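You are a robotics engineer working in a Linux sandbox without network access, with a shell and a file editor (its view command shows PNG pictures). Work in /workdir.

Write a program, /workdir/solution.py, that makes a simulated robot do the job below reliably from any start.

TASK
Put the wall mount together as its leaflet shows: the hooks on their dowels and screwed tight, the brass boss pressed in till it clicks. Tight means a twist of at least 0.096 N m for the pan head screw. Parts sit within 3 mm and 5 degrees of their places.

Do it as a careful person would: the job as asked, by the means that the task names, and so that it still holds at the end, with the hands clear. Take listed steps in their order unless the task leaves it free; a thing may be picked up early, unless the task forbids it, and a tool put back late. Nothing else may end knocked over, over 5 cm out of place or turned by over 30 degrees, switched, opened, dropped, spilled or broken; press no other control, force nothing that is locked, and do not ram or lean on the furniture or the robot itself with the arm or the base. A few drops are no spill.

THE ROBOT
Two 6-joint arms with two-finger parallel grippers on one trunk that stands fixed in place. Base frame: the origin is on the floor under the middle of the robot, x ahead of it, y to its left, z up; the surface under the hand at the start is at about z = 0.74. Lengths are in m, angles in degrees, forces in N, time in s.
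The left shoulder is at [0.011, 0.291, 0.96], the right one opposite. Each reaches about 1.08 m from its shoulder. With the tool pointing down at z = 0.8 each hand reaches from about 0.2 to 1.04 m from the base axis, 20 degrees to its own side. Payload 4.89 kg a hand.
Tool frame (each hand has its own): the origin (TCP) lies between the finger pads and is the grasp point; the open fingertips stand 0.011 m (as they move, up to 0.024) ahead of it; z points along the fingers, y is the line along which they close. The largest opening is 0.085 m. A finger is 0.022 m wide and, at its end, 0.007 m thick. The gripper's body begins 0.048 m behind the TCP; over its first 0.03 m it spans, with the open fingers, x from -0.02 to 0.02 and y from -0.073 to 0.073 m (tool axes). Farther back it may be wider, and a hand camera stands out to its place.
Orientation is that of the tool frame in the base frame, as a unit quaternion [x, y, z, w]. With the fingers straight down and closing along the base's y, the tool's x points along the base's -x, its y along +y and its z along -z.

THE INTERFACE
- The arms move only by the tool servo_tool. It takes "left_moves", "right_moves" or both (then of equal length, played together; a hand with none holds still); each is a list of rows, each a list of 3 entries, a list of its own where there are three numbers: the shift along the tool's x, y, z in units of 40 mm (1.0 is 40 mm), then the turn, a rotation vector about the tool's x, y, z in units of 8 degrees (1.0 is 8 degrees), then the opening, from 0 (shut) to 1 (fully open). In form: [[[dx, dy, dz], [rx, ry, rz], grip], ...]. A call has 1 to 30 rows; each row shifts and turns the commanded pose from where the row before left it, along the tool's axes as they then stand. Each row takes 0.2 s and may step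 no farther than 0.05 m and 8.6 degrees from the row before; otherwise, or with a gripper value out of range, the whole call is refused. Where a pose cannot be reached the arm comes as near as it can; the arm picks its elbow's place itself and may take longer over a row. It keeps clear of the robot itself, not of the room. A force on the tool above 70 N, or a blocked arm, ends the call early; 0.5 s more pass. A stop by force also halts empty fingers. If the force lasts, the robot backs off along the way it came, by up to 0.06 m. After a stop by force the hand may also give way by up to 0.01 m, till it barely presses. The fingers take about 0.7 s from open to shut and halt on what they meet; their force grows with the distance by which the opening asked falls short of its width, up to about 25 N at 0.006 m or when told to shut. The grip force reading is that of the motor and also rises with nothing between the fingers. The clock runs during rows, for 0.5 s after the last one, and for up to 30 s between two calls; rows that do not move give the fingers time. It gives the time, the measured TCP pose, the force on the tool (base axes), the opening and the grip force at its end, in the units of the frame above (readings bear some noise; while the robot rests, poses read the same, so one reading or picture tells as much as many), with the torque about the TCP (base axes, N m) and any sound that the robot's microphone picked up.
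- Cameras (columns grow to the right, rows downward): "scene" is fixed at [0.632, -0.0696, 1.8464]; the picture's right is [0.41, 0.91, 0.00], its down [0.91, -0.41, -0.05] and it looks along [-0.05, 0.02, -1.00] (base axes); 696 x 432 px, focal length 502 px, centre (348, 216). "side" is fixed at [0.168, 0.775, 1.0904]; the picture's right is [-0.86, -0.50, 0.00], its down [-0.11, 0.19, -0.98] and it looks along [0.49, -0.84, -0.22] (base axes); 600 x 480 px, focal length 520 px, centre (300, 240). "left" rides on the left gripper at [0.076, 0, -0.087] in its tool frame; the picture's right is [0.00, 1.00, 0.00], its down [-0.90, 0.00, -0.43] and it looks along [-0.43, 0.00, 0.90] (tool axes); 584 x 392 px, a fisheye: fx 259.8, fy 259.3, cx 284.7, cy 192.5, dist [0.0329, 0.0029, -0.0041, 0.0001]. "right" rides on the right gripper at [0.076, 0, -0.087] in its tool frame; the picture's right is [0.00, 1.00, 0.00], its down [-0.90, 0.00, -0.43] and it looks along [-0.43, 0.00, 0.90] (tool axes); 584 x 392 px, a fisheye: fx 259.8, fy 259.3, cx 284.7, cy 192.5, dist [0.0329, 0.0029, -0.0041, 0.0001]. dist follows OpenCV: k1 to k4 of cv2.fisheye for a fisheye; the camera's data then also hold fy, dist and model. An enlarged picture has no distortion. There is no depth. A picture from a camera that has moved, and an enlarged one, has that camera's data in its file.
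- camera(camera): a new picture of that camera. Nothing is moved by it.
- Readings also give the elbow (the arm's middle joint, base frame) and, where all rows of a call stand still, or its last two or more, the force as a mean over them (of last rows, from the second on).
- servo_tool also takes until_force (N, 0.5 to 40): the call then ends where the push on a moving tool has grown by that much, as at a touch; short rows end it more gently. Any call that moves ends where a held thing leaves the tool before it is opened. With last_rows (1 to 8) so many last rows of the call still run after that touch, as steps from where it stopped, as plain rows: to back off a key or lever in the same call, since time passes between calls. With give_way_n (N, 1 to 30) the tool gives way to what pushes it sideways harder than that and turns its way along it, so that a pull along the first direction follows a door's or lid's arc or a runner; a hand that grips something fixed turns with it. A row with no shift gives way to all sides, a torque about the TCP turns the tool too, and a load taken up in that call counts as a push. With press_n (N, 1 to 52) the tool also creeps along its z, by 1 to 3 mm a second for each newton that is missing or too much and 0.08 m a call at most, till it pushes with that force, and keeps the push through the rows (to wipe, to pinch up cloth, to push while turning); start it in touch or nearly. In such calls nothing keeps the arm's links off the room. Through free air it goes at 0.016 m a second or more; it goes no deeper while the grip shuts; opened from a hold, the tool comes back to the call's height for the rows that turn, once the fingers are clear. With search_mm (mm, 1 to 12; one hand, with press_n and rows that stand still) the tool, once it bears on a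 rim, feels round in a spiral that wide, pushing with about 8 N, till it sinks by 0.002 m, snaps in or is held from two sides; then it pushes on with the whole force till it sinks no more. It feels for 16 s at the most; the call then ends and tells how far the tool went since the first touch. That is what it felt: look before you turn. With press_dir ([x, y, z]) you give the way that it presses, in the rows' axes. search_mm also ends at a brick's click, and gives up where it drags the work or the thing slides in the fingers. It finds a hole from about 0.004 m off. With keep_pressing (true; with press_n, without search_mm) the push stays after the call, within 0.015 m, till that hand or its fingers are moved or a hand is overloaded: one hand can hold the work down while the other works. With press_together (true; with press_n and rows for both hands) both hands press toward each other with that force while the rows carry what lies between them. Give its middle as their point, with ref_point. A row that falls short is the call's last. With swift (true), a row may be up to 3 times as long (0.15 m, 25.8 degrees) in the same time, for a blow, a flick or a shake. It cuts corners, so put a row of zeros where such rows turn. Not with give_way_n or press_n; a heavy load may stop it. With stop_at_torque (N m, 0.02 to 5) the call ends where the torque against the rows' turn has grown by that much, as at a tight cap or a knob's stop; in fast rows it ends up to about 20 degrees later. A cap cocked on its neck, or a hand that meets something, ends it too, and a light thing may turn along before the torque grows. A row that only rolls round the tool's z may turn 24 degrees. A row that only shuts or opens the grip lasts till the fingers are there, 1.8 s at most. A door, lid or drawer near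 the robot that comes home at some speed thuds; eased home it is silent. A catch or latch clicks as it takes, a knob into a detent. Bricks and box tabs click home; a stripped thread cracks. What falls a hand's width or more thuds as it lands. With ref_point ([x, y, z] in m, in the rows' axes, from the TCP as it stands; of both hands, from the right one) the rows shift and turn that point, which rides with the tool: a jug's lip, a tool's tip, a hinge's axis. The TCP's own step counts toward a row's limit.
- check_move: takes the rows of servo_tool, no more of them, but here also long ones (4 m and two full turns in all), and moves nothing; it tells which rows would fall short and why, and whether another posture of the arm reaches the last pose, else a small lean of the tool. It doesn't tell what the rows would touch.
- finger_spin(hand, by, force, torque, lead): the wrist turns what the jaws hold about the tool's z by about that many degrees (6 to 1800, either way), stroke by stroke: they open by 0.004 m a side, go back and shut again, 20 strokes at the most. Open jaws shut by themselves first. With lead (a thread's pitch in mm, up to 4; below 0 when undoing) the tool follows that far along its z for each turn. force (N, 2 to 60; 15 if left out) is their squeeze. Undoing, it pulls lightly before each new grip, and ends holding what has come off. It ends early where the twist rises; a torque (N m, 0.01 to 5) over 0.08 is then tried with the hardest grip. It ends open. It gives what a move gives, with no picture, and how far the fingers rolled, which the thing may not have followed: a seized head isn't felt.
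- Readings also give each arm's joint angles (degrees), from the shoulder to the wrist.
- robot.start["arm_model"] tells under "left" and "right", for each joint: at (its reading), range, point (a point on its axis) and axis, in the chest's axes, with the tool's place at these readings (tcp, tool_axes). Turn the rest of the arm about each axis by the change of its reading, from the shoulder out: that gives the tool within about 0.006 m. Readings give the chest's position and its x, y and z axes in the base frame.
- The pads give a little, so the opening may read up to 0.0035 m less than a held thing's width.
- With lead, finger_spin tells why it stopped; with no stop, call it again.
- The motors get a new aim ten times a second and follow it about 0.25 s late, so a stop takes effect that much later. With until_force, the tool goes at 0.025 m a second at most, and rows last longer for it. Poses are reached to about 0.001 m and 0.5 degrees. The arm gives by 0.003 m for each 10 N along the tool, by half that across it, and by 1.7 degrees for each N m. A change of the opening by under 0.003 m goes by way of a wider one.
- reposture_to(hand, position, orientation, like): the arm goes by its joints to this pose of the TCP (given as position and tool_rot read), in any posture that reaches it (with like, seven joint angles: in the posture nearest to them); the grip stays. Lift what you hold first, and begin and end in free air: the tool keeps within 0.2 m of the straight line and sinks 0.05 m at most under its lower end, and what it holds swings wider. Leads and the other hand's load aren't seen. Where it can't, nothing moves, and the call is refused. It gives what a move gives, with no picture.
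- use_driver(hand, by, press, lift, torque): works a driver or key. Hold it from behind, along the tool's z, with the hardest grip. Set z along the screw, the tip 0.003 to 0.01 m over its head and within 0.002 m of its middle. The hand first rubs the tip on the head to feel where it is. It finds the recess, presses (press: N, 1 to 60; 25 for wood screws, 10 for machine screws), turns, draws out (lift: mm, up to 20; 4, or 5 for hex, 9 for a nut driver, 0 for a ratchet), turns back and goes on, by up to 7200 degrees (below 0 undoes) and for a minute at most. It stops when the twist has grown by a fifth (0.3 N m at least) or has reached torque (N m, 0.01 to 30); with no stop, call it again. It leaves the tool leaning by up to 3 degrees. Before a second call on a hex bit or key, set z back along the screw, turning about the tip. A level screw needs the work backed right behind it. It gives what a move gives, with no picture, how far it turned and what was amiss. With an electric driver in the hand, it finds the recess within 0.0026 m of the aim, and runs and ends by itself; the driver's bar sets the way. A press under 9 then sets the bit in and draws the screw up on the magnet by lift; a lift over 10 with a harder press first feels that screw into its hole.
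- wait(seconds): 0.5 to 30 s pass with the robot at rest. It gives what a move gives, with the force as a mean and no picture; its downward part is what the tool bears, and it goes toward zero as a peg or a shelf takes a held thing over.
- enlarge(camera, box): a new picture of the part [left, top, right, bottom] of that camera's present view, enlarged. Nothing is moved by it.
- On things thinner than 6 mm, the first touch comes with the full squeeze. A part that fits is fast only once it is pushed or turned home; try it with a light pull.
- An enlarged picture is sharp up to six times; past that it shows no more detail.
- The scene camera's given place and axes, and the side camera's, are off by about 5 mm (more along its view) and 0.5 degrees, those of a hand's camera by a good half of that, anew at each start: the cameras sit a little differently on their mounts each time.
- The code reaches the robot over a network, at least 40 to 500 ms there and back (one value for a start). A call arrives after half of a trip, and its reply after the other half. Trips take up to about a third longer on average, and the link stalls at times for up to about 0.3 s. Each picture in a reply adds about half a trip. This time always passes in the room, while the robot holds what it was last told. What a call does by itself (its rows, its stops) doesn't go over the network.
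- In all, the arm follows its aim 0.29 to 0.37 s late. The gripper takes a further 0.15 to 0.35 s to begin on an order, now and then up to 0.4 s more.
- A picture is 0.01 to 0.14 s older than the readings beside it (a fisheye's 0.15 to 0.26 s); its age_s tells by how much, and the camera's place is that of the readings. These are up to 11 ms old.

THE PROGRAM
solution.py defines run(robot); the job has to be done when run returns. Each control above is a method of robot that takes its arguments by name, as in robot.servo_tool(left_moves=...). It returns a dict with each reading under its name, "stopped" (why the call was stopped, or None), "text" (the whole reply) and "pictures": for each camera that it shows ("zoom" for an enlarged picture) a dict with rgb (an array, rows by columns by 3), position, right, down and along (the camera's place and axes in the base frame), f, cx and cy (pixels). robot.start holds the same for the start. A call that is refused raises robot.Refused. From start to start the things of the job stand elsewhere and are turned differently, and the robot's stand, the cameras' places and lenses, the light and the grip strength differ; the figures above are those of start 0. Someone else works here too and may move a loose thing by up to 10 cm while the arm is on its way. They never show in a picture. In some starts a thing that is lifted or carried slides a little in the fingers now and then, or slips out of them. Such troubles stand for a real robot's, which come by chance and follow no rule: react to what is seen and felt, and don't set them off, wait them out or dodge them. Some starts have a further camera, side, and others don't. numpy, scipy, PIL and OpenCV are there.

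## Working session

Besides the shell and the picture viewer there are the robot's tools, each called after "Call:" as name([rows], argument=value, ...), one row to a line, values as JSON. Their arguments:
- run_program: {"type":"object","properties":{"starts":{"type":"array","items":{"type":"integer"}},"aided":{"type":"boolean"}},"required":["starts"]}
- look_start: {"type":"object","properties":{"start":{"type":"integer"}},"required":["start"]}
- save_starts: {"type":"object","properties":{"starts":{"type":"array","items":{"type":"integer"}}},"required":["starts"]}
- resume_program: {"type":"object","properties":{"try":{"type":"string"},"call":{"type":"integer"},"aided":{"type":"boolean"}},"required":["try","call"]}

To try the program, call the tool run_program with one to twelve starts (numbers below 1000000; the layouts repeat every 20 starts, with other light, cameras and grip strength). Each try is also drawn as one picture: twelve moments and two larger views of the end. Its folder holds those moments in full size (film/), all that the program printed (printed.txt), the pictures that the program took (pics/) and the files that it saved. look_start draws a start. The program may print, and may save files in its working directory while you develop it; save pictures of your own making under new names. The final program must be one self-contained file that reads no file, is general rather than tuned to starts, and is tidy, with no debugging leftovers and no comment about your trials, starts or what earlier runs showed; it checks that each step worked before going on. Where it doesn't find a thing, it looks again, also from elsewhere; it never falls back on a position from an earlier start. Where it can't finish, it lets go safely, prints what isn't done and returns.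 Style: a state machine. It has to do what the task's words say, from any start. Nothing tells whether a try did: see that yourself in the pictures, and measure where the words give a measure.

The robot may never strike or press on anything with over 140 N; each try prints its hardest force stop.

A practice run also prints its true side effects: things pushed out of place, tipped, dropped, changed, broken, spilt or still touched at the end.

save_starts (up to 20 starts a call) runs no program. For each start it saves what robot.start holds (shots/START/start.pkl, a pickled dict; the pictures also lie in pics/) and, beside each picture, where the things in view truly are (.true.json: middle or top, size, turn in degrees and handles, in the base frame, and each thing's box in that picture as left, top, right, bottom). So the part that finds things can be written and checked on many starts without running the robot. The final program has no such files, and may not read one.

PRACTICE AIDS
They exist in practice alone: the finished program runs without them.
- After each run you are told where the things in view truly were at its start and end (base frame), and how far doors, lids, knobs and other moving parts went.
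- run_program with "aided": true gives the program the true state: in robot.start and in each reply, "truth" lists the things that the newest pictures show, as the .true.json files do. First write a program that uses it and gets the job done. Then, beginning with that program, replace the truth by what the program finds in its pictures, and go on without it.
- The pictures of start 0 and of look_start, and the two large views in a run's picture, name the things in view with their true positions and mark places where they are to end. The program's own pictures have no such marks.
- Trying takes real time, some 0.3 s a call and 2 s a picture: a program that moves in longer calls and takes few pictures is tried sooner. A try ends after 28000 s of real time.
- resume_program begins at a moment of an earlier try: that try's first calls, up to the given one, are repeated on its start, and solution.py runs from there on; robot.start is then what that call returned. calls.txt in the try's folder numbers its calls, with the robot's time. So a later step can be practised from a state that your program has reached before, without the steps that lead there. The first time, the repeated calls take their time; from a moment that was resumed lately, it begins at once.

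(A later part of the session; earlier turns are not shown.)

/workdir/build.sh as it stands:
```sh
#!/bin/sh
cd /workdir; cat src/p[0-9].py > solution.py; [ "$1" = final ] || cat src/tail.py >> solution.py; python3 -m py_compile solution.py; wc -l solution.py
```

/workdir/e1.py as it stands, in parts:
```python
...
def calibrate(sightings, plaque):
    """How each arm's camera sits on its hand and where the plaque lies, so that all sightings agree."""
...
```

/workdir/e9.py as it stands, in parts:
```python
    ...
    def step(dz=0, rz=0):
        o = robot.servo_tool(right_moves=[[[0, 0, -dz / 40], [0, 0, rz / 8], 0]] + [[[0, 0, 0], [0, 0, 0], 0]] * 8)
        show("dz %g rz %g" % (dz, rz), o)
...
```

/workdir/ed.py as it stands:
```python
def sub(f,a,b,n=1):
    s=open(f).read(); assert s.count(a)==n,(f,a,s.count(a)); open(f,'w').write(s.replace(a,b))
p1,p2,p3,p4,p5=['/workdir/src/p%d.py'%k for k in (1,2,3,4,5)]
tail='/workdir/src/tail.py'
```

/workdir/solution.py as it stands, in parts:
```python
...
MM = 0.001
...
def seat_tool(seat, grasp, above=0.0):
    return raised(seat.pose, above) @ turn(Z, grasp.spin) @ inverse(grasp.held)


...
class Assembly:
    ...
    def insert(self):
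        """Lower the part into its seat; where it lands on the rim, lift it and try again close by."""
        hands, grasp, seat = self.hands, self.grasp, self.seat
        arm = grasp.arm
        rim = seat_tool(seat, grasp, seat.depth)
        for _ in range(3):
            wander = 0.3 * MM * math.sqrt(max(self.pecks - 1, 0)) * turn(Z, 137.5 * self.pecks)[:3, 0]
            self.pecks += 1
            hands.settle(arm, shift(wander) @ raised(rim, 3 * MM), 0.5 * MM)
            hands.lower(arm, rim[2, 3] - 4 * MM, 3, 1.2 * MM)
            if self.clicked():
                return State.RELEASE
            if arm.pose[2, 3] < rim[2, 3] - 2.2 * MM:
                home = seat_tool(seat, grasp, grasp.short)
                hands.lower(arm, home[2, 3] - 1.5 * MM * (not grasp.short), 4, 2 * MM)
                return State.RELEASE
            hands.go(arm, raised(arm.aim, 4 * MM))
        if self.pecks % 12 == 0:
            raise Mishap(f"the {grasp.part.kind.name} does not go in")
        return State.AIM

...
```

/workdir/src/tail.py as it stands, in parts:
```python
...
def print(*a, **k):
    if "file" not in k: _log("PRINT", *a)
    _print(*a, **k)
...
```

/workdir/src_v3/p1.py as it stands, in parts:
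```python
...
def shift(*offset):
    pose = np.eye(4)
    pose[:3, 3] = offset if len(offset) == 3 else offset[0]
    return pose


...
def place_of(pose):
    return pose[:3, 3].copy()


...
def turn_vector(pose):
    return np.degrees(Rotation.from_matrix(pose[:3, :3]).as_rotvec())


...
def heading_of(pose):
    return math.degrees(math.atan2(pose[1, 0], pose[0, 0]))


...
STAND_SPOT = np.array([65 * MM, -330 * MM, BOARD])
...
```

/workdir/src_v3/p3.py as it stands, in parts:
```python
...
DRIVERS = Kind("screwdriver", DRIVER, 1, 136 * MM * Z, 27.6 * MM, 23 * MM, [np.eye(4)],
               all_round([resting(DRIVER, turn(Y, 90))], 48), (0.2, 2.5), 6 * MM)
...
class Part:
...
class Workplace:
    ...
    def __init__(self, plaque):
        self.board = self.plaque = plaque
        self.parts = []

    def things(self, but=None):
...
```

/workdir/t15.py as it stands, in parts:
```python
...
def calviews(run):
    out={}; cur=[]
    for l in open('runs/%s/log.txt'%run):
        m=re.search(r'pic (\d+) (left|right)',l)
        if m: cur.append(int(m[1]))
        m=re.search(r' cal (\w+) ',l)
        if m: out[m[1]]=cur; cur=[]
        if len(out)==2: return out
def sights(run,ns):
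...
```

```bash
cd /workdir && cat > e2.py <<'E'
from ed import *
sub(p3,'''        self.board = self.plaque = plaque
        self.parts = []
''','''        self.lay(plaque)

    def lay(self, plaque):
        """Begin anew from the plaque's pose, which also tells where the board and the screwdriver's stand are."""
        self.board = self.plaque = plaque
        self.parts = [Part(DRIVERS, plaque @ shift(STAND_SPOT))]
''')
E
python3 e2.py; ./build.sh; cat > t20.py <<'E'
from t15 import *
for run in ['016_start26','016_start22','016_start31']:
    SS={}
    for arm,ns in calviews(run).items():
        S,P=sights(run,ns); SS[arm]=[(next(s[0] for s in S if s[0].n==n),np.array([s[1] for s in S if s[0].n==n]),np.array([s[2] for s in S if s[0].n==n])) for n in ns if any(s[0].n==n for s in S)]
    t=time.time(); m,p=calibrate(SS,P); print(run,time.time()-t,place_of(p)*1e3,heading_of(p),{a:(place_of(x)*1e3,turn_vector(x)) for a,x in m.items()})
E
python3 t20.py; python3 sm.py 016 | cut -c1-260
```

```text
2001 solution.py
016_start26 0.08907699584960938 [ 763.8  -150.33  770.69] 0.13399440633131207 {'right': (array([-3.91,  1.26, -5.14]), array([ 0.11,  0.3 , -0.31])), 'left': (array([-0.52, -0.18, -0.43]), array([ 0.12, -0.08, -0.24]))}
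016_start22 0.20642733573913574 [762.71 -49.57 771.19] 0.046539180915614806 {'right': (array([-3.19,  2.08, -1.2 ]), array([-0.04, -0.1 , -0.01])), 'left': (array([ 1.7 , -1.48, -5.7 ]), array([ 0.1 , -0.14, -0.06]))}
016_start31 0.17167210578918457 [763.6 -99.7 770.3] 0.07083299720625624 {'right': (array([-0.62,  0.65, -1.26]), array([0.01, 0.03, 0.14])), 'left': (array([2.04, 0.37, 1.78]), array([ 0.03,  0.16, -0.21]))}
===== runs/016_start22
   0 right dowel: FIN CAL SUR APP PIC AIM(0.62 d0 r1) INS.. REL CHE
 124 left dowel: APP PIC AIM(0.54 d0 r1) INS.. REL CHE
 165 right hook: APP PIC AIM(0.63 d1 r0) INS. REL CHE
 202 left hook: APP PIC AIM(0.58 d1 r0) INS. REL CHE
 247 left screw: APP PIC AIM(0.46 d1 r3) INS... AIM(0.46 d1 r2) INS... AIM(0.44 d0 r0) INS.. REL CHE
 369 right screw: APP PIC AIM(0.69 d1 r2) INS. REL CHE
 410 left screw: APP PIC AIM(0.58 d2 r1) DRI h0.7 725 933 299!twist has  TRY WIT h0.8
 619 right screw: AIM(0.60 d3 r1) DRI h0.6 482 794 710!twist has  TRY WIT h0.5
 820 screwdriver back: AIM(0.50 d2 r1) INS. REL CHE
 858 the boss: APP PIC AIM(0.72 d1 r1) INS... AIM(0.71 d0 r0) INS... AIM(0.74 d0 r0) INS.. REL CHE PRE <snap> CHE FIN END 1011.8
===== runs/016_start23
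   0 right dowel: FIN CAL SUR APP PIC AIM(0.58 d1 r0) INS. REL CHE
  98 left dowel: APP PIC AIM(0.50 d1 r1) INS. REL CHE
 138 right hook: APP PIC AIM(0.55 d2 r1) INS. REL CHE
 174 left hook: APP PIC AIM(0.57 d1 r1) INS. REL CHE
 212 left screw: APP PIC AIM(0.75 d1 r3) INS. REL CHE
 255 right screw: APP PIC AIM(0.78 d2 r1) INS. REL CHE
 288 left screw: APP PIC AIM(0.59 d2 r1) DRI h0.4 694 857 461!twist has  TRY WIT h0.4
 494 right screw: AIM(0.61 d5 r3) DRI h0.6 695 828 441!twist has  TRY WIT h0.6
 665 screwdriver back: AIM(0.61 d2 r1) INS. REL CHE
 696 the boss: APP PIC AIM(0.78 d1 r0) INS.. REL CHE PRE <snap> CHE FIN END 791.4
===== runs/016_start24
   0 right dowel: FIN CAL SUR APP PIC AIM [[the left hand did not get through: stopped in row 12 (left hand): the held thing left the tool; the commanded pose is now the measured one]] REC SEA APP PIC AIM(0.67 d1 r2) INS.. REL CHE
 124 left dowel: APP PIC AIM(0.46 d2 r3) INS. REL CHE
 165 right hook: APP PIC AIM(0.57 d1 r1) INS. REL CHE
 201 left hook: APP PIC AIM(0.55 d1 r0) INS. REL CHE
 235 left screw: APP PIC AIM(0.59 d3 r2) INS. REL CHE
 280 right screw: APP PIC AIM(0.43 d2 r3) INS. REL CHE
 316 left screw: APP PIC AIM(0.59 d1 r1) DRI h0.4 634 607 543!twist has  TRY WIT h0.6
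 557 right screw: AIM(0.54 d5 r2) DRI h0.9 181 689 182!bit has fo WIT h0.3 [[the screw is not yet down and tight]] REC AIM(0.57 d9 r4) [[the screwdriver has slid too far in the fingers]] REC [[the screwdriver has to be taken anew from its stand]] REC
 747 screwdriver back: AIM(0.52 d1 r0) INS. REL CHE
 776 right screw: APP PIC AIM(0.54 d2 r1) DRI h1.3 200!twist has  TRY WIT h0.2
 890 screwdriver back: AIM(0.51 d2 r1) INS.. REL CHE
 922 the boss: APP [[the boss lies otherwise than it seemed to]] REC APP PIC AIM(0.77 d2 r1) INS... AIM(0.80 d0 r0) INS.. REL CHE PRE <snap> CHE FIN END 1033.3
===== runs/016_start25
   0 right dowel: FIN CAL SUR APP PIC AIM(0.63 d1 r0) INS.. REL CHE
 109 left dowel: APP PIC AIM(0.56 d0 r1) INS.. REL CHE
 148 right hook: APP PIC AIM(0.55 d1 r1) INS. REL CHE
 191 left hook: APP PIC AIM(0.55 d1 r1) INS. REL CHE
 236 left screw: APP PIC AIM(0.73 d1 r1) INS. REL CHE
 281 right screw: APP PIC AIM(0.71 d1 r3) INS. REL CHE
 309 left screw: APP PIC AIM(0.55 d2 r1) DRI h1.0 724 844 458!twist has  TRY WIT h0.6
 513 right screw: AIM(0.57 d4 r2) DRI h1.0 936 806 222!twist has  TRY WIT h0.4
 677 screwdriver back: AIM(0.47 d1 r0) INS. REL CHE
 709 the boss: APP PIC AIM(0.67 d0 r0) INS... REL CHE PRE <snap> CHE FIN END 801.8
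===== runs/016_start26
   0 right dowel: FIN CAL SUR APP PIC AIM(0.59 d0 r1) INS... REL CHE
 110 left dowel: APP PIC AIM(0.57 d1 r1) INS. REL CHE
 153 right hook: APP PIC AIM(0.43 d1 r1) INS. REL CHE
 198 left hook: APP PIC AIM(0.40 d6 r3+) INS... AIM(0.39 d1 r0+) INS... AIM(0.40 d0 r0) INS... AIM(0.40 d1 r0+) INS... [[the hook does not go in]] REC AIM(0.40 d1 r0+) INS... AIM(0.36 d1 r2+) INS... AIM(0.38 d1 r1+) INS... AIM(0.37 d1 r0+) INS... [[the hook do
1350 left screw: APP PIC AIM(0.78 d1 r1) INS. REL CHE
1390 right screw: APP PIC AIM(0.47 d3 r6) INS... AIM(0.48 d0 r1) INS... AIM(0.49 d0 r0) INS... AIM(0.51 d0 r0) INS... [[the screw does not go in]] REC AIM(0.48 d2 r2) INS... AIM(0.52 d1 r5) INS... AIM(0.57 d0 r0) INS... AIM(0.49 d0 r1) INS... [[the screw does 
===== runs/016_start27
   0 right dowel: FIN CAL SUR APP PIC AIM(0.64 d1 r1) INS. REL CHE
 114 left dowel: APP PIC AIM(0.58 d1 r1) INS. REL CHE
 153 right hook: APP PIC AIM(0.56 d3 r1) INS. REL CHE
 190 left hook: APP PIC AIM(0.56 d7 r3) INS. REL CHE
 226 left screw: APP PIC AIM(0.78 d1 r1) INS. REL CHE
 273 right screw: APP PIC AIM(0.76 d1 r1) INS. REL CHE
 308 left screw: APP PIC AIM(0.57 d2 r1) DRI h0.3 702 522 326!twist has  TRY WIT h0.4
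 540 right screw: AIM(0.59 d11 r1) DRI h1.0 561 636 551!twist has  TRY WIT h-0.1
 751 screwdriver back: AIM(0.52 d6 r1) INS. REL CHE
 782 the boss: APP [[the boss lies otherwise than it seemed to]] REC APP PIC AIM?(0.75 d1 r0) INS. REL CHE PRE <snap> CHE FIN END 887.2
===== runs/016_start28
   0 right dowel: FIN CAL SUR APP PIC AIM(0.59 d1 r1) INS... REL CHE
 118 left dowel: APP PIC AIM(0.50 d1 r2) INS. REL CHE
 150 right hook: APP PIC AIM(0.51 d1 r0) INS. REL CHE
 195 left hook: APP PIC AIM(0.56 d1 r1) INS. REL CHE
 242 left screw: APP PIC AIM(0.74 d1 r2) INS. REL CHE
 284 right screw: APP PIC AIM(0.73 d0 r1) INS. REL CHE
 316 left screw: APP PIC AIM(0.60 d2 r1) DRI h1.2 702 926 458!twist has  TRY WIT h1.2
 525 right screw: AIM(0.61 d3 r1) DRI h0.4 562 968 673!twist has  TRY WIT h0.5
 723 screwdriver back: AIM(0.57 d3 r1) INS. REL CHE
 750 the boss: APP PIC AIM(0.73 d1 r1) INS.. REL CHE PRE <snap> CHE FIN END 825.7
===== runs/016_start29
   0 right dowel: FIN CAL SUR APP PIC AIM(0.61 d1 r1) INS... AIM(0.52 d1 r0) INS. REL CHE
 124 left dowel: APP PIC AIM(0.56 d1 r1) INS... AIM(0.54 d0 r0) INS.. REL CHE
 195 right hook: APP PIC AIM(0.51 d1 r1) INS. REL CHE
 241 left hook: APP PIC AIM(0.59 d1 r1) INS. REL CHE
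 286 left screw: APP PIC AIM(0.75 d1 r1) INS. REL CHE
 333 right screw: APP PIC AIM(0.74 d0 r1) INS. REL CHE
 361 left screw: APP PIC AIM(0.51 d1 r1) DRI h1.0 623 785 445!twist has  TRY WIT h0.7
 569 right screw: AIM(0.59 d6 r2) DRI h0.7 794 697 513!twist has  TRY WIT h1.0
 763 screwdriver back: AIM(0.51 d3 r1) INS. REL CHE
 794 the boss: APP PIC AIM(0.62 d1 r1) INS... AIM(0.68 d0 r1) INS... AIM(0.72 d1 r0) INS... AIM(0.69 d0 r0) INS.. REL CHE PRE <snap> CHE FIN END 969.0
===== runs/016_start31
   0 right dowel: FIN CAL SUR APP PIC AIM [[the right hand did not get through: stopped in row 10 (right hand): the held thing left the tool; the commanded pose is now the measured one]] REC SEA APP PIC AIM(0.63 d1 r1) INS. REL CHE
 139 left dowel: APP PIC AIM?(0.21 d9 r18+) [[the dowel is not to be made out between the fingers]] REC AIM?(0.34 d13 r0+) INS. REL CHE PRE CHE PRE CHE PRE CHE [[the dowel does not sit right]] REC APP [[the dowel lies otherwise than it seemed to]] REC APP PIC 
 341 right hook: APP PIC AIM(0.57 d5 r3) INS.. REL CHE
 393 left hook: APP PIC AIM(0.37 d1 r1+) INS. REL CHE
 445 left screw: APP PIC AIM(0.52 d2 r5) INS. REL CHE
 493 right screw: APP PIC AIM(0.71 d1 r1) INS. REL CHE
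 526 left screw: APP PIC AIM(0.54 d1 r1) DRI h0.2 578 907 297!twist has  TRY WIT h0.7
 737 right screw: AIM(0.60 d5 r1) DRI h0.5 0!bit has fo WIT h1.1 [[the screw is not yet down and tight]] REC AIM(0.57 d2 r0) DRI h0.6 801 609 157!twist has  TRY WIT h0.3
1025 screwdriver back: AIM(0.55 d11 r0) INS. REL CHE
1058 the boss: APP PIC AIM(0.80 d0 r1) INS. <snap> REL CHE FIN END 1114.8
===== runs/016_start32
   0 right dowel: FIN CAL SUR APP PIC AIM(0.67 d1 r2) INS.. REL CHE
 115 left dowel: APP PIC AIM(0.52 d1 r1) INS.. REL CHE
 152 right hook: APP PIC AIM(0.60 d1 r0) INS. REL CHE
 192 left hook: APP PIC AIM(0.57 d1 r0) INS. REL CHE
 229 left screw: APP PIC AIM(0.78 d1 r1) INS. REL CHE
 273 right screw: APP PIC AIM(0.72 d1 r1) INS. REL CHE
 315 left screw: APP PIC AIM(0.53 d1 r1) DRI h0.3 602 966 356!twist has  TRY WIT h0.8
 544 right screw: AIM?(0.59 d17 r2) DRI h0.9 81 752 451 503!twist has  TRY WIT h0.7
 810 screwdriver back: AIM(0.50 d7 r2) INS. REL CHE
 846 the boss: APP PIC AIM(0.65 d1 r5) INS. REL CHE PRE <snap> CHE FIN END 933.0
```

```bash
cd /workdir && cat > e3.py <<'E'
from ed import *
sub(p5,'''        rim = seat_tool(seat, grasp, seat.depth)
        for _ in range(3):
            wander = 0.3 * MM * math.sqrt(''','''        rim, spacing = seat_tool(seat, grasp, seat.depth), (0.33 + 0.14 * (self.step.setbacks % 4)) * MM
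        for _ in range(3):
            wander = spacing * math.sqrt(''')
E
python3 e3.py; ./build.sh; grep -n "DROPS, SKIP" solution.py
```

```text
2001 solution.py
1980:DROPS, SKIP_DRIVE = (), False
```

Call:
run_program(starts=[26,30,33,34,35,36,37,38,39], aided=true)

```text
start 26: the program ran to its end; ended at 985 s after 378 calls; force stops 0; side effects: none; picture: runs/017_start26/film.png
truly, at the start (base frame, m): beech dowel middle [0.603, 0.174, 0.767], turned -170.0 degrees; pine hook middle [0.61, 0.071, 0.788], turned -16.0 degrees; beech dowel middle [0.605, 0.228, 0.767], turned -180.0 degrees; pine hook middle [0.648, -0.056, 0.788], turned -10.0 degrees; pan head screw middle [0.607, -0.27, 0.766], turned -164.0 degrees; pan head screw middle [0.653, -0.473, 0.766], turned -172.0 degrees; brass boss middle [0.654, -0.215, 0.762], turned -143.0 degrees; amber screwdriver middle [0.828, -0.479, 0.837], turned -90.0 degrees; pointed oiled plaque middle [0.763, -0.15, 0.761], turned -90.0 degrees; wall mount project board middle [0.838, -0.15, 0.771], turned -90.0 degrees; wall mount leaflet middle [1.0, -0.15, 0.885], turned -90.0 degrees
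truly, at the end (base frame, m): beech dowel middle [0.767, -0.222, 0.771], turned -170.0 degrees; pine hook middle [0.752, -0.078, 0.807], turned -90.0 degrees; beech dowel middle [0.768, -0.078, 0.771], turned 179.0 degrees; pine hook middle [0.751, -0.222, 0.807], turned -91.0 degrees; pan head screw middle [0.723, -0.078, 0.773], turned 178.0 degrees; pan head screw middle [0.722, -0.222, 0.773], turned 174.0 degrees; brass boss middle [0.75, -0.15, 0.773], turned -71.0 degrees
Setback while about to press in the boss: the right hand did not get through: stopped in row 9 (right hand): the held thing left the tool; the commanded pose is now the measured one
Setback while about to press in the boss: the place for the part is not to be seen
Setback while about to press in the boss: the boss has slid too far in the fingers
Setback while about to press in the boss: the boss has left the fingers
time 984.6 pics 106

start 30: the program ran to its end; ended at 895 s after 299 calls; force stops 0; side effects: none; picture: runs/017_start30/film.png
truly, at the start (base frame, m): beech dowel middle [0.582, 0.199, 0.767], turned 63.0 degrees; pine hook middle [0.666, 0.454, 0.788], turned -82.0 degrees; beech dowel middle [0.614, 0.422, 0.767], turned 102.0 degrees; pine hook middle [0.844, 0.418, 0.788], turned 115.0 degrees; pan head screw middle [0.6, -0.152, 0.766], turned 164.0 degrees; pan head screw middle [0.846, -0.17, 0.766], turned -56.0 degrees; brass boss middle [0.619, -0.305, 0.762], turned -35.0 degrees; amber screwdriver middle [0.828, -0.279, 0.837], turned -90.0 degrees
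truly, at the end (base frame, m): beech dowel middle [0.768, 0.121, 0.771], turned 62.0 degrees; pine hook middle [0.752, -0.023, 0.807], turned -90.0 degrees; beech dowel middle [0.767, -0.023, 0.771], turned 100.0 degrees; pine hook middle [0.752, 0.121, 0.807], turned -91.0 degrees; pan head screw middle [0.723, 0.121, 0.773], turned 151.0 degrees; pan head screw middle [0.722, -0.023, 0.773], turned -74.0 degrees; brass boss middle [0.751, 0.049, 0.773], turned -95.0 degrees
time 894.6 pics 86

start 33: the program ran to its end; ended at 956 s after 386 calls; force stops 0; side effects: none; picture: runs/017_start33/film.png
truly, at the start (base frame, m): beech dowel middle [0.631, 0.13, 0.767], turned -88.0 degrees; pine hook middle [0.901, 0.233, 0.788], turned 68.0 degrees; beech dowel middle [0.691, 0.233, 0.767], turned -144.0 degrees; pine hook middle [0.617, 0.0, 0.788], turned -177.0 degrees; pan head screw middle [0.672, -0.058, 0.766], turned -1.0 degrees; pan head screw middle [0.827, -0.262, 0.766], turned -156.0 degrees; brass boss middle [0.804, -0.31, 0.762], turned -56.0 degrees; amber screwdriver middle [0.828, -0.379, 0.837], turned -90.0 degrees; pointed oiled plaque middle [0.763, -0.05, 0.761], turned -90.0 degrees; wall mount project board middle [0.838, -0.05, 0.771], turned -90.0 degrees; wall mount leaflet middle [1.0, -0.05, 0.885], turned -90.0 degrees; folded blue t-shirt middle [0.849, 0.587, 0.771], turned -89.0 degrees
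truly, at the end (base frame, m): beech dowel middle [0.766, -0.12, 0.771], turned -78.0 degrees; pine hook middle [0.751, 0.024, 0.807], turned -90.0 degrees; beech dowel middle [0.767, 0.024, 0.771], turned -147.0 degrees; pine hook middle [0.751, -0.12, 0.807], turned -91.0 degrees; pan head screw middle [0.722, 0.024, 0.773], turned 15.0 degrees; pan head screw middle [0.722, -0.12, 0.773], turned -176.0 degrees; brass boss middle [0.75, -0.048, 0.773], turned 34.0 degrees
Setback while about to put in the right dowel: the dowel does not go in
time 956.2 pics 92

start 34: the program ran to its end; ended at 765 s after 309 calls; force stops 0; side effects: none; picture: runs/017_start34/film.png
truly, at the start (base frame, m): beech dowel middle [0.682, 0.38, 0.767], turned -117.0 degrees; pine hook middle [0.527, 0.3, 0.788], turned 37.0 degrees; beech dowel middle [0.462, 0.142, 0.767], turned 108.0 degrees; pine hook middle [0.411, 0.282, 0.788], turned 26.0 degrees; pan head screw middle [0.496, -0.313, 0.766], turned -54.0 degrees; pan head screw middle [0.508, -0.171, 0.766], turned -85.0 degrees; brass boss middle [0.444, -0.102, 0.762], turned -131.0 degrees; amber screwdriver middle [0.628, -0.279, 0.837], turned -90.0 degrees; pointed oiled plaque middle [0.563, 0.05, 0.761], turned -90.0 degrees; wall mount project board middle [0.638, 0.05, 0.771], turned -90.0 degrees; wall mount leaflet middle [0.8, 0.05, 0.885], turned -90.0 degrees
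truly, at the end (base frame, m): beech dowel middle [0.569, 0.121, 0.771], turned -124.0 degrees; pine hook middle [0.553, 0.121, 0.807], turned -91.0 degrees; beech dowel middle [0.567, -0.023, 0.771], turned 100.0 degrees; pine hook middle [0.551, -0.023, 0.807], turned -91.0 degrees; pan head screw middle [0.524, 0.121, 0.773], turned -74.0 degrees; pan head screw middle [0.522, -0.023, 0.773], turned -104.0 degrees; brass boss middle [0.551, 0.049, 0.773], turned 169.0 degrees; amber screwdriver middle [0.628, -0.279, 0.837], turned -98.0 degrees; folded blue t-shirt middle [0.649, 0.687, 0.771], turned -89.0 degrees; folded blue t-shirt middle [0.647, 0.679, 0.75], turned -91.0 degrees
time 765.4 pics 86

start 35: the program ran to its end; ended at 836 s after 309 calls; force stops 0; side effects: none; picture: runs/017_start35/film.png
truly, at the start (base frame, m): beech dowel middle [0.601, -0.045, 0.767], turned -102.0 degrees; pine hook middle [0.627, 0.183, 0.788], turned -24.0 degrees; beech dowel middle [0.775, 0.357, 0.767], turned 24.0 degrees; pine hook middle [0.857, 0.386, 0.788], turned -19.0 degrees; pan head screw middle [0.656, -0.214, 0.766], turned -132.0 degrees; pan head screw middle [0.648, -0.366, 0.766], turned 122.0 degrees; brass boss middle [0.741, -0.372, 0.762], turned -171.0 degrees; amber screwdriver middle [0.828, -0.329, 0.837], turned -90.0 degrees; pointed oiled plaque middle [0.763, 0.0, 0.761], turned -90.0 degrees
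truly, at the end (base frame, m): beech dowel middle [0.767, -0.074, 0.771], turned -100.0 degrees; pine hook middle [0.751, -0.073, 0.807], turned -90.0 degrees; beech dowel middle [0.768, 0.071, 0.771], turned 33.0 degrees; pine hook middle [0.752, 0.071, 0.807], turned -92.0 degrees; pan head screw middle [0.722, -0.073, 0.773], turned -150.0 degrees; pan head screw middle [0.724, 0.071, 0.773], turned 108.0 degrees; brass boss middle [0.751, -0.001, 0.773], turned -111.0 degrees
time 835.5 pics 86

start 36: the program ran to its end; ended at 735 s after 277 calls; force stops 0; side effects: none; picture: runs/017_start36/film.png
truly, at the start (base frame, m): beech dowel middle [0.717, 0.419, 0.767], turned -17.0 degrees; pine hook middle [0.74, 0.292, 0.788], turned 159.0 degrees; beech dowel middle [0.597, 0.099, 0.767], turned 119.0 degrees; pine hook middle [0.789, 0.381, 0.788], turned -124.0 degrees; pan head screw middle [0.533, -0.259, 0.766], turned 160.0 degrees; pan head screw middle [0.534, -0.094, 0.766], turned 118.0 degrees; brass boss middle [0.582, 0.052, 0.762], turned -163.0 degrees; amber screwdriver middle [0.778, -0.329, 0.837], turned -90.0 degrees; pointed oiled plaque middle [0.713, 0.0, 0.761], turned -90.0 degrees; wall mount project board middle [0.788, 0.0, 0.771], turned -90.0 degrees; wall mount leaflet middle [0.95, 0.0, 0.885], turned -90.0 degrees; folded blue t-shirt middle [0.799, 0.637, 0.771], turned -89.0 degrees; folded blue t-shirt middle [0.797, 0.629, 0.75], turned -91.0 degrees
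truly, at the end (base frame, m): beech dowel middle [0.719, 0.071, 0.771], turned -7.0 degrees; pine hook middle [0.703, 0.072, 0.807], turned -91.0 degrees; beech dowel middle [0.717, -0.072, 0.771], turned 123.0 degrees; pine hook middle [0.701, -0.072, 0.807], turned -91.0 degrees; pan head screw middle [0.674, 0.072, 0.773], turned 150.0 degrees; pan head screw middle [0.672, -0.072, 0.773], turned 97.0 degrees; brass boss middle [0.701, 0.0, 0.773], turned 137.0 degrees; amber screwdriver middle [0.778, -0.331, 0.837], turned -98.0 degrees
time 734.6 pics 86

start 37: the program ran to its end; ended at 908 s after 328 calls; force stops 0; side effects: none; picture: runs/017_start37/film.png
truly, at the start (base frame, m): beech dowel middle [0.643, 0.364, 0.767], turned -127.0 degrees; pine hook middle [0.63, 0.094, 0.788], turned -119.0 degrees; beech dowel middle [0.705, 0.346, 0.767], turned -79.0 degrees; pine hook middle [0.871, 0.457, 0.788], turned -145.0 degrees; pan head screw middle [0.729, -0.342, 0.766], turned -75.0 degrees; pan head screw middle [0.664, -0.052, 0.766], turned 128.0 degrees; brass boss middle [0.67, -0.325, 0.762], turned -165.0 degrees; pointed oiled plaque middle [0.763, 0.05, 0.761], turned -90.0 degrees; amber screwdriver middle [0.828, -0.279, 0.837], turned -90.0 degrees; wall mount project board middle [0.838, 0.05, 0.771], turned -90.0 degrees
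truly, at the end (base frame, m): beech dowel middle [0.767, -0.021, 0.771], turned -124.0 degrees; pine hook middle [0.751, -0.02, 0.807], turned -91.0 degrees; beech dowel middle [0.769, 0.123, 0.771], turned -80.0 degrees; pine hook middle [0.754, 0.123, 0.807], turned -91.0 degrees; pan head screw middle [0.722, -0.021, 0.773], turned -93.0 degrees; pan head screw middle [0.724, 0.123, 0.773], turned 161.0 degrees; brass boss middle [0.751, 0.051, 0.773], turned 106.0 degrees
Setback while about to tighten the left screw: the screwdriver has slid too far in the fingers
Setback while about to tighten the left screw: the screwdriver has to be taken anew from its stand
Setback while about to press in the boss: the boss is not where it was
time 907.7 pics 100

start 38: the program ran to its end; ended at 889 s after 295 calls; force stops 0; side effects: none; picture: runs/017_start38/film.png
truly, at the start (base frame, m): beech dowel middle [0.601, 0.293, 0.767], turned 37.0 degrees; pine hook middle [0.785, 0.278, 0.788], turned 116.0 degrees; beech dowel middle [0.726, 0.4, 0.767], turned -130.0 degrees; pine hook middle [0.835, 0.333, 0.788], turned 93.0 degrees; pan head screw middle [0.621, -0.169, 0.766], turned 81.0 degrees; pan head screw middle [0.738, -0.395, 0.766], turned 18.0 degrees; brass boss middle [0.593, 0.034, 0.762], turned -84.0 degrees; amber screwdriver middle [0.828, -0.329, 0.837], turned -90.0 degrees; pointed oiled plaque middle [0.763, 0.0, 0.761], turned -90.0 degrees; folded blue t-shirt middle [0.849, 0.637, 0.771], turned -89.0 degrees
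truly, at the end (base frame, m): beech dowel middle [0.767, -0.072, 0.771], turned 33.0 degrees; pine hook middle [0.751, -0.072, 0.807], turned -91.0 degrees; beech dowel middle [0.769, 0.072, 0.771], turned -125.0 degrees; pine hook middle [0.753, 0.072, 0.807], turned -91.0 degrees; pan head screw middle [0.724, 0.072, 0.773], turned 49.0 degrees; pan head screw middle [0.722, -0.072, 0.773], turned 1.0 degrees; brass boss middle [0.751, 0.0, 0.773], turned -143.0 degrees
time 888.6 pics 84

start 39: the program ran to its end; ended at 855 s after 328 calls; force stops 0; side effects: none; picture: runs/017_start39/film.png
truly, at the start (base frame, m): beech dowel middle [0.733, 0.209, 0.767], turned -162.0 degrees; pine hook middle [0.589, 0.118, 0.788], turned -46.0 degrees; beech dowel middle [0.85, 0.261, 0.767], turned -166.0 degrees; pine hook middle [0.564, 0.388, 0.788], turned 136.0 degrees; pan head screw middle [0.574, -0.069, 0.766], turned -131.0 degrees; pan head screw middle [0.775, -0.277, 0.766], turned 103.0 degrees; brass boss middle [0.678, -0.275, 0.762], turned -131.0 degrees; amber screwdriver middle [0.778, -0.329, 0.837], turned -90.0 degrees; pointed oiled plaque middle [0.713, 0.0, 0.761], turned -90.0 degrees; wall mount project board middle [0.788, 0.0, 0.771], turned -90.0 degrees
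truly, at the end (base frame, m): beech dowel middle [0.717, -0.074, 0.771], turned -169.0 degrees; pine hook middle [0.701, -0.074, 0.807], turned -90.0 degrees; beech dowel middle [0.719, 0.07, 0.771], turned -170.0 degrees; pine hook middle [0.703, 0.07, 0.807], turned -91.0 degrees; pan head screw middle [0.674, 0.071, 0.773], turned -151.0 degrees; pan head screw middle [0.672, -0.073, 0.773], turned 113.0 degrees; brass boss middle [0.701, -0.002, 0.773], turned -72.0 degrees; amber screwdriver middle [0.777, -0.33, 0.837], turned -97.0 degrees
time 854.7 pics 88
```

```bash
cd /workdir; python3 sm.py 017 | cut -c1-520
```

```text
===== runs/017_start26
   0 right dowel: FIN CAL SUR APP PIC AIM(0.59 d1 r0) INS. REL CHE
 100 left dowel: APP PIC AIM(0.59 d1 r1) INS. REL CHE
 137 right hook: APP PIC AIM(0.53 d1 r1) INS. REL CHE
 177 left hook: APP PIC AIM(0.51 d17 r5) INS. REL CHE
 216 left screw: APP PIC AIM(0.77 d1 r1) INS. REL CHE
 256 right screw: APP PIC AIM(0.77 d1 r1) INS. REL CHE
 283 left screw: APP PIC AIM(0.54 d1 r1) DRI h1.0 634 918 499!twist has  TRY WIT h0.5
 486 right screw: AIM(0.55 d3 r2) DRI h0.9 653 586 232!twist has  TRY WIT h0.5
 682 screwdriver back: AIM(0.56 d9 r2) INS. REL CHE
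 708 the boss: APP PIC AIM [[the right hand did not get through: stopped in row 9 (right hand): the held thing left the tool; the commanded pose is now the measured one]] REC SEA APP PIC AIM??(0.59 d1 r2) [[the place for the part is not to be seen]] REC AIM(0.62 d2 r0) INS... AIM(0.62 d0 r0) INS... AIM(0.59 d1 r0) [[the boss has slid too far in the fingers]] REC SET. SEA APP PIC [[the boss has left the fingers]] REC SEA APP PIC AIM(0.77 d1 r1) INS. REL CHE PRE <snap> CHE FIN END 984.6
===== runs/017_start30
   0 right dowel: FIN CAL SUR APP PIC AIM(0.58 d2 r1) INS. REL CHE
 120 left dowel: APP PIC AIM(0.56 d1 r1) INS. REL CHE
 160 right hook: APP PIC AIM(0.54 d5 r3) INS. REL CHE
 200 left hook: APP PIC AIM(0.53 d2 r1) INS. REL CHE
 244 left screw: APP PIC AIM(0.76 d1 r2) INS. REL CHE
 295 right screw: APP PIC AIM(0.72 d1 r2) INS. REL CHE
 334 left screw: APP PIC AIM(0.59 d1 r1) DRI h0.2 683 970 668!twist has  TRY WIT h0.1
 558 right screw: AIM(0.60 d1 r0) DRI h0.7 594 797 295!twist has  TRY WIT h0.5
 776 screwdriver back: AIM(0.54 d10 r3) INS. REL CHE
 809 the boss: APP PIC AIM(0.73 d1 r1) INS. REL CHE PRE <snap> CHE FIN END 894.6
===== runs/017_start33
   0 right dowel: FIN CAL SUR APP PIC AIM(0.52 d0 r1) INS... AIM(0.60 d0 r0) INS... AIM(0.55 d0 r1) INS... AIM(0.60 d0 r0) INS... [[the dowel does not go in]] REC AIM(0.57 d0 r0) INS.. REL CHE
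 236 left dowel: APP PIC AIM(0.55 d1 r2) INS. REL CHE
 266 right hook: APP PIC AIM(0.53 d2 r1) INS. REL CHE
 317 left hook: APP PIC AIM(0.56 d1 r1) INS. REL CHE
 371 left screw: APP PIC AIM(0.51 d1 r2) INS. REL CHE
 412 right screw: APP PIC AIM(0.73 d1 r3) INS. REL CHE
 446 left screw: APP PIC AIM(0.62 d1 r1) DRI h1.0 533 854 630!twist has  TRY WIT h-0.3
 661 right screw: AIM(0.59 d3 r1) DRI h0.6 782 783 418!twist has  TRY WIT h1.1
 874 screwdriver back: AIM(0.56 d4 r2) INS. REL CHE
 904 the boss: APP PIC AIM(0.78 d1 r0) INS. <snap> REL CHE FIN END 956.2
===== runs/017_start34
   0 right dowel: FIN CAL SUR APP PIC AIM(0.60 d0 r1) INS.. REL CHE
 104 left dowel: APP PIC AIM(0.55 d1 r1) INS. REL CHE
 135 right hook: APP PIC AIM(0.58 d1 r0) INS. REL CHE
 171 left hook: APP PIC AIM(0.56 d1 r1) INS. REL CHE
 208 left screw: APP PIC AIM(0.80 d1 r1) INS. REL CHE
 251 right screw: APP PIC AIM(0.77 d1 r1) INS. REL CHE
 284 left screw: APP PIC AIM(0.61 d1 r0) DRI h0.7 591 912 346!twist has  TRY WIT h1.1
 473 right screw: AIM(0.60 d3 r1) DRI h0.4 615 746 254!twist has  TRY WIT h0.6
 662 screwdriver back: AIM(0.56 d8 r0) INS. REL CHE
 690 the boss: APP PIC AIM(0.74 d1 r0) INS. REL CHE PRE <snap> CHE FIN END 765.4
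===== runs/017_start35
   0 right dowel: FIN CAL SUR APP PIC AIM(0.61 d1 r2) INS. REL CHE
 102 left dowel: APP PIC AIM(0.44 d1 r2) INS.. REL CHE
 153 right hook: APP PIC AIM(0.56 d1 r0) INS. REL CHE
 199 left hook: APP PIC AIM(0.52 d1 r1) INS. REL CHE
 236 left screw: APP PIC AIM(0.76 d1 r1) INS. REL CHE
 281 right screw: APP PIC AIM(0.65 d2 r3) INS. REL CHE
 314 left screw: APP PIC AIM(0.61 d2 r1) DRI h0.7 674 925 504!twist has  TRY WIT h1.3
 522 right screw: AIM(0.58 d3 r1) DRI h0.2 715 847 586!twist has  TRY WIT h1.0
 725 screwdriver back: AIM(0.51 d3 r1) INS. REL CHE
 754 the boss: APP PIC AIM(0.78 d1 r1) INS.. REL CHE PRE <snap> CHE FIN END 835.5
===== runs/017_start36
   0 right dowel: FIN CAL SUR APP PIC AIM(0.56 d0 r1) INS. REL CHE
  92 left dowel: APP PIC AIM(0.53 d1 r2) INS. REL CHE
 123 right hook: APP PIC AIM(0.58 d1 r0) INS. REL CHE
 159 left hook: APP PIC AIM(0.58 d1 r1) INS. REL CHE
 192 left screw: APP PIC AIM(0.81 d1 r1) INS. REL CHE
 231 right screw: APP PIC AIM(0.76 d1 r1) INS. REL CHE
 257 left screw: APP PIC AIM(0.61 d1 r0) DRI h0.3 753 683 354!twist has  TRY WIT h0.8
 439 right screw: AIM(0.59 d5 r2) DRI h1.0 786 633 506!twist has  TRY WIT h0.9
 634 screwdriver back: AIM(0.58 d4 r2) INS. REL CHE
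 665 the boss: APP PIC AIM?(0.79 d1 r1) INS. REL CHE PRE <snap> CHE FIN END 734.6
===== runs/017_start37
   0 right dowel: FIN CAL SUR APP PIC AIM(0.58 d1 r1) INS.. REL CHE
 119 left dowel: APP PIC AIM(0.55 d1 r2) INS. REL CHE
 150 right hook: APP PIC AIM(0.55 d2 r3) INS. REL CHE
 179 left hook: APP PIC AIM(0.56 d1 r0) INS. REL CHE
 217 left screw: APP PIC AIM(0.73 d1 r1) INS. REL CHE
 249 right screw: APP PIC AIM(0.83 d1 r1) INS. REL CHE
 292 left screw: APP PIC AIM(0.18 d24 r9+) [[the screwdriver has slid too far in the fingers]] REC [[the screwdriver has to be taken anew from its stand]] REC
 326 screwdriver back: AIM(0.61 d4 r0) INS. REL CHE
 360 left screw: APP PIC AIM(0.61 d2 r1) DRI h0.8 633 413 526!twist has  TRY WIT h0.8
 586 right screw: AIM(0.61 d8 r1) DRI h0.5 754 491 511!twist has  TRY WIT h-0.1
 781 screwdriver back: AIM(0.55 d8 r1) INS. REL CHE
 808 the boss: APP [[the boss is not where it was]] REC SEA APP PIC AIM(0.73 d2 r4) INS.. REL CHE PRE <snap> CHE FIN END 907.7
===== runs/017_start38
   0 right dowel: FIN CAL SUR APP PIC AIM(0.52 d0 r1) INS.. REL CHE
 123 left dowel: APP PIC AIM(0.53 d0 r2) INS.. REL CHE
 167 right hook: APP PIC AIM(0.58 d1 r0) INS. REL CHE
 218 left hook: APP PIC AIM(0.55 d0 r0) INS. REL CHE
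 264 left screw: APP PIC AIM(0.79 d1 r1) INS. REL CHE
 317 right screw: APP PIC AIM(0.76 d1 r1) INS. REL CHE
 353 left screw: APP PIC AIM(0.59 d1 r1) DRI h0.6 691 910 300!twist has  TRY WIT h0.6
 569 right screw: AIM(0.63 d3 r1) DRI h0.7 643 977 503!twist has  TRY WIT h1.0
 772 screwdriver back: AIM(0.47 d3 r1) INS. REL CHE
 807 the boss: APP PIC AIM(0.77 d0 r1) INS.. <snap> REL CHE FIN END 888.6
===== runs/017_start39
   0 right dowel: FIN CAL SUR APP PIC AIM(0.58 d1 r1) INS... REL CHE
 119 left dowel: APP PIC AIM(0.57 d1 r2) INS... AIM(0.57 d1 r1) INS.. REL CHE
 183 right hook: APP PIC AIM(0.51 d1 r1) INS. REL CHE
 217 left hook: APP PIC AIM(0.52 d5 r2) INS. REL CHE
 261 left screw: APP PIC AIM(0.76 d1 r2) INS. REL CHE
 300 right screw: APP PIC AIM(0.63 d1 r2) INS. REL CHE
 331 left screw: APP PIC AIM(0.55 d2 r1) DRI h0.6 714 752 389!twist has  TRY WIT h0.9
 537 right screw: AIM(0.57 d4 r2) DRI h0.4 550 626 574!twist has  TRY WIT h0.7
 756 screwdriver back: AIM(0.53 d9 r2) INS. REL CHE
 782 the boss: APP PIC AIM?(0.77 d1 r0) INS.. REL CHE PRE <snap> CHE FIN END 854.7
```

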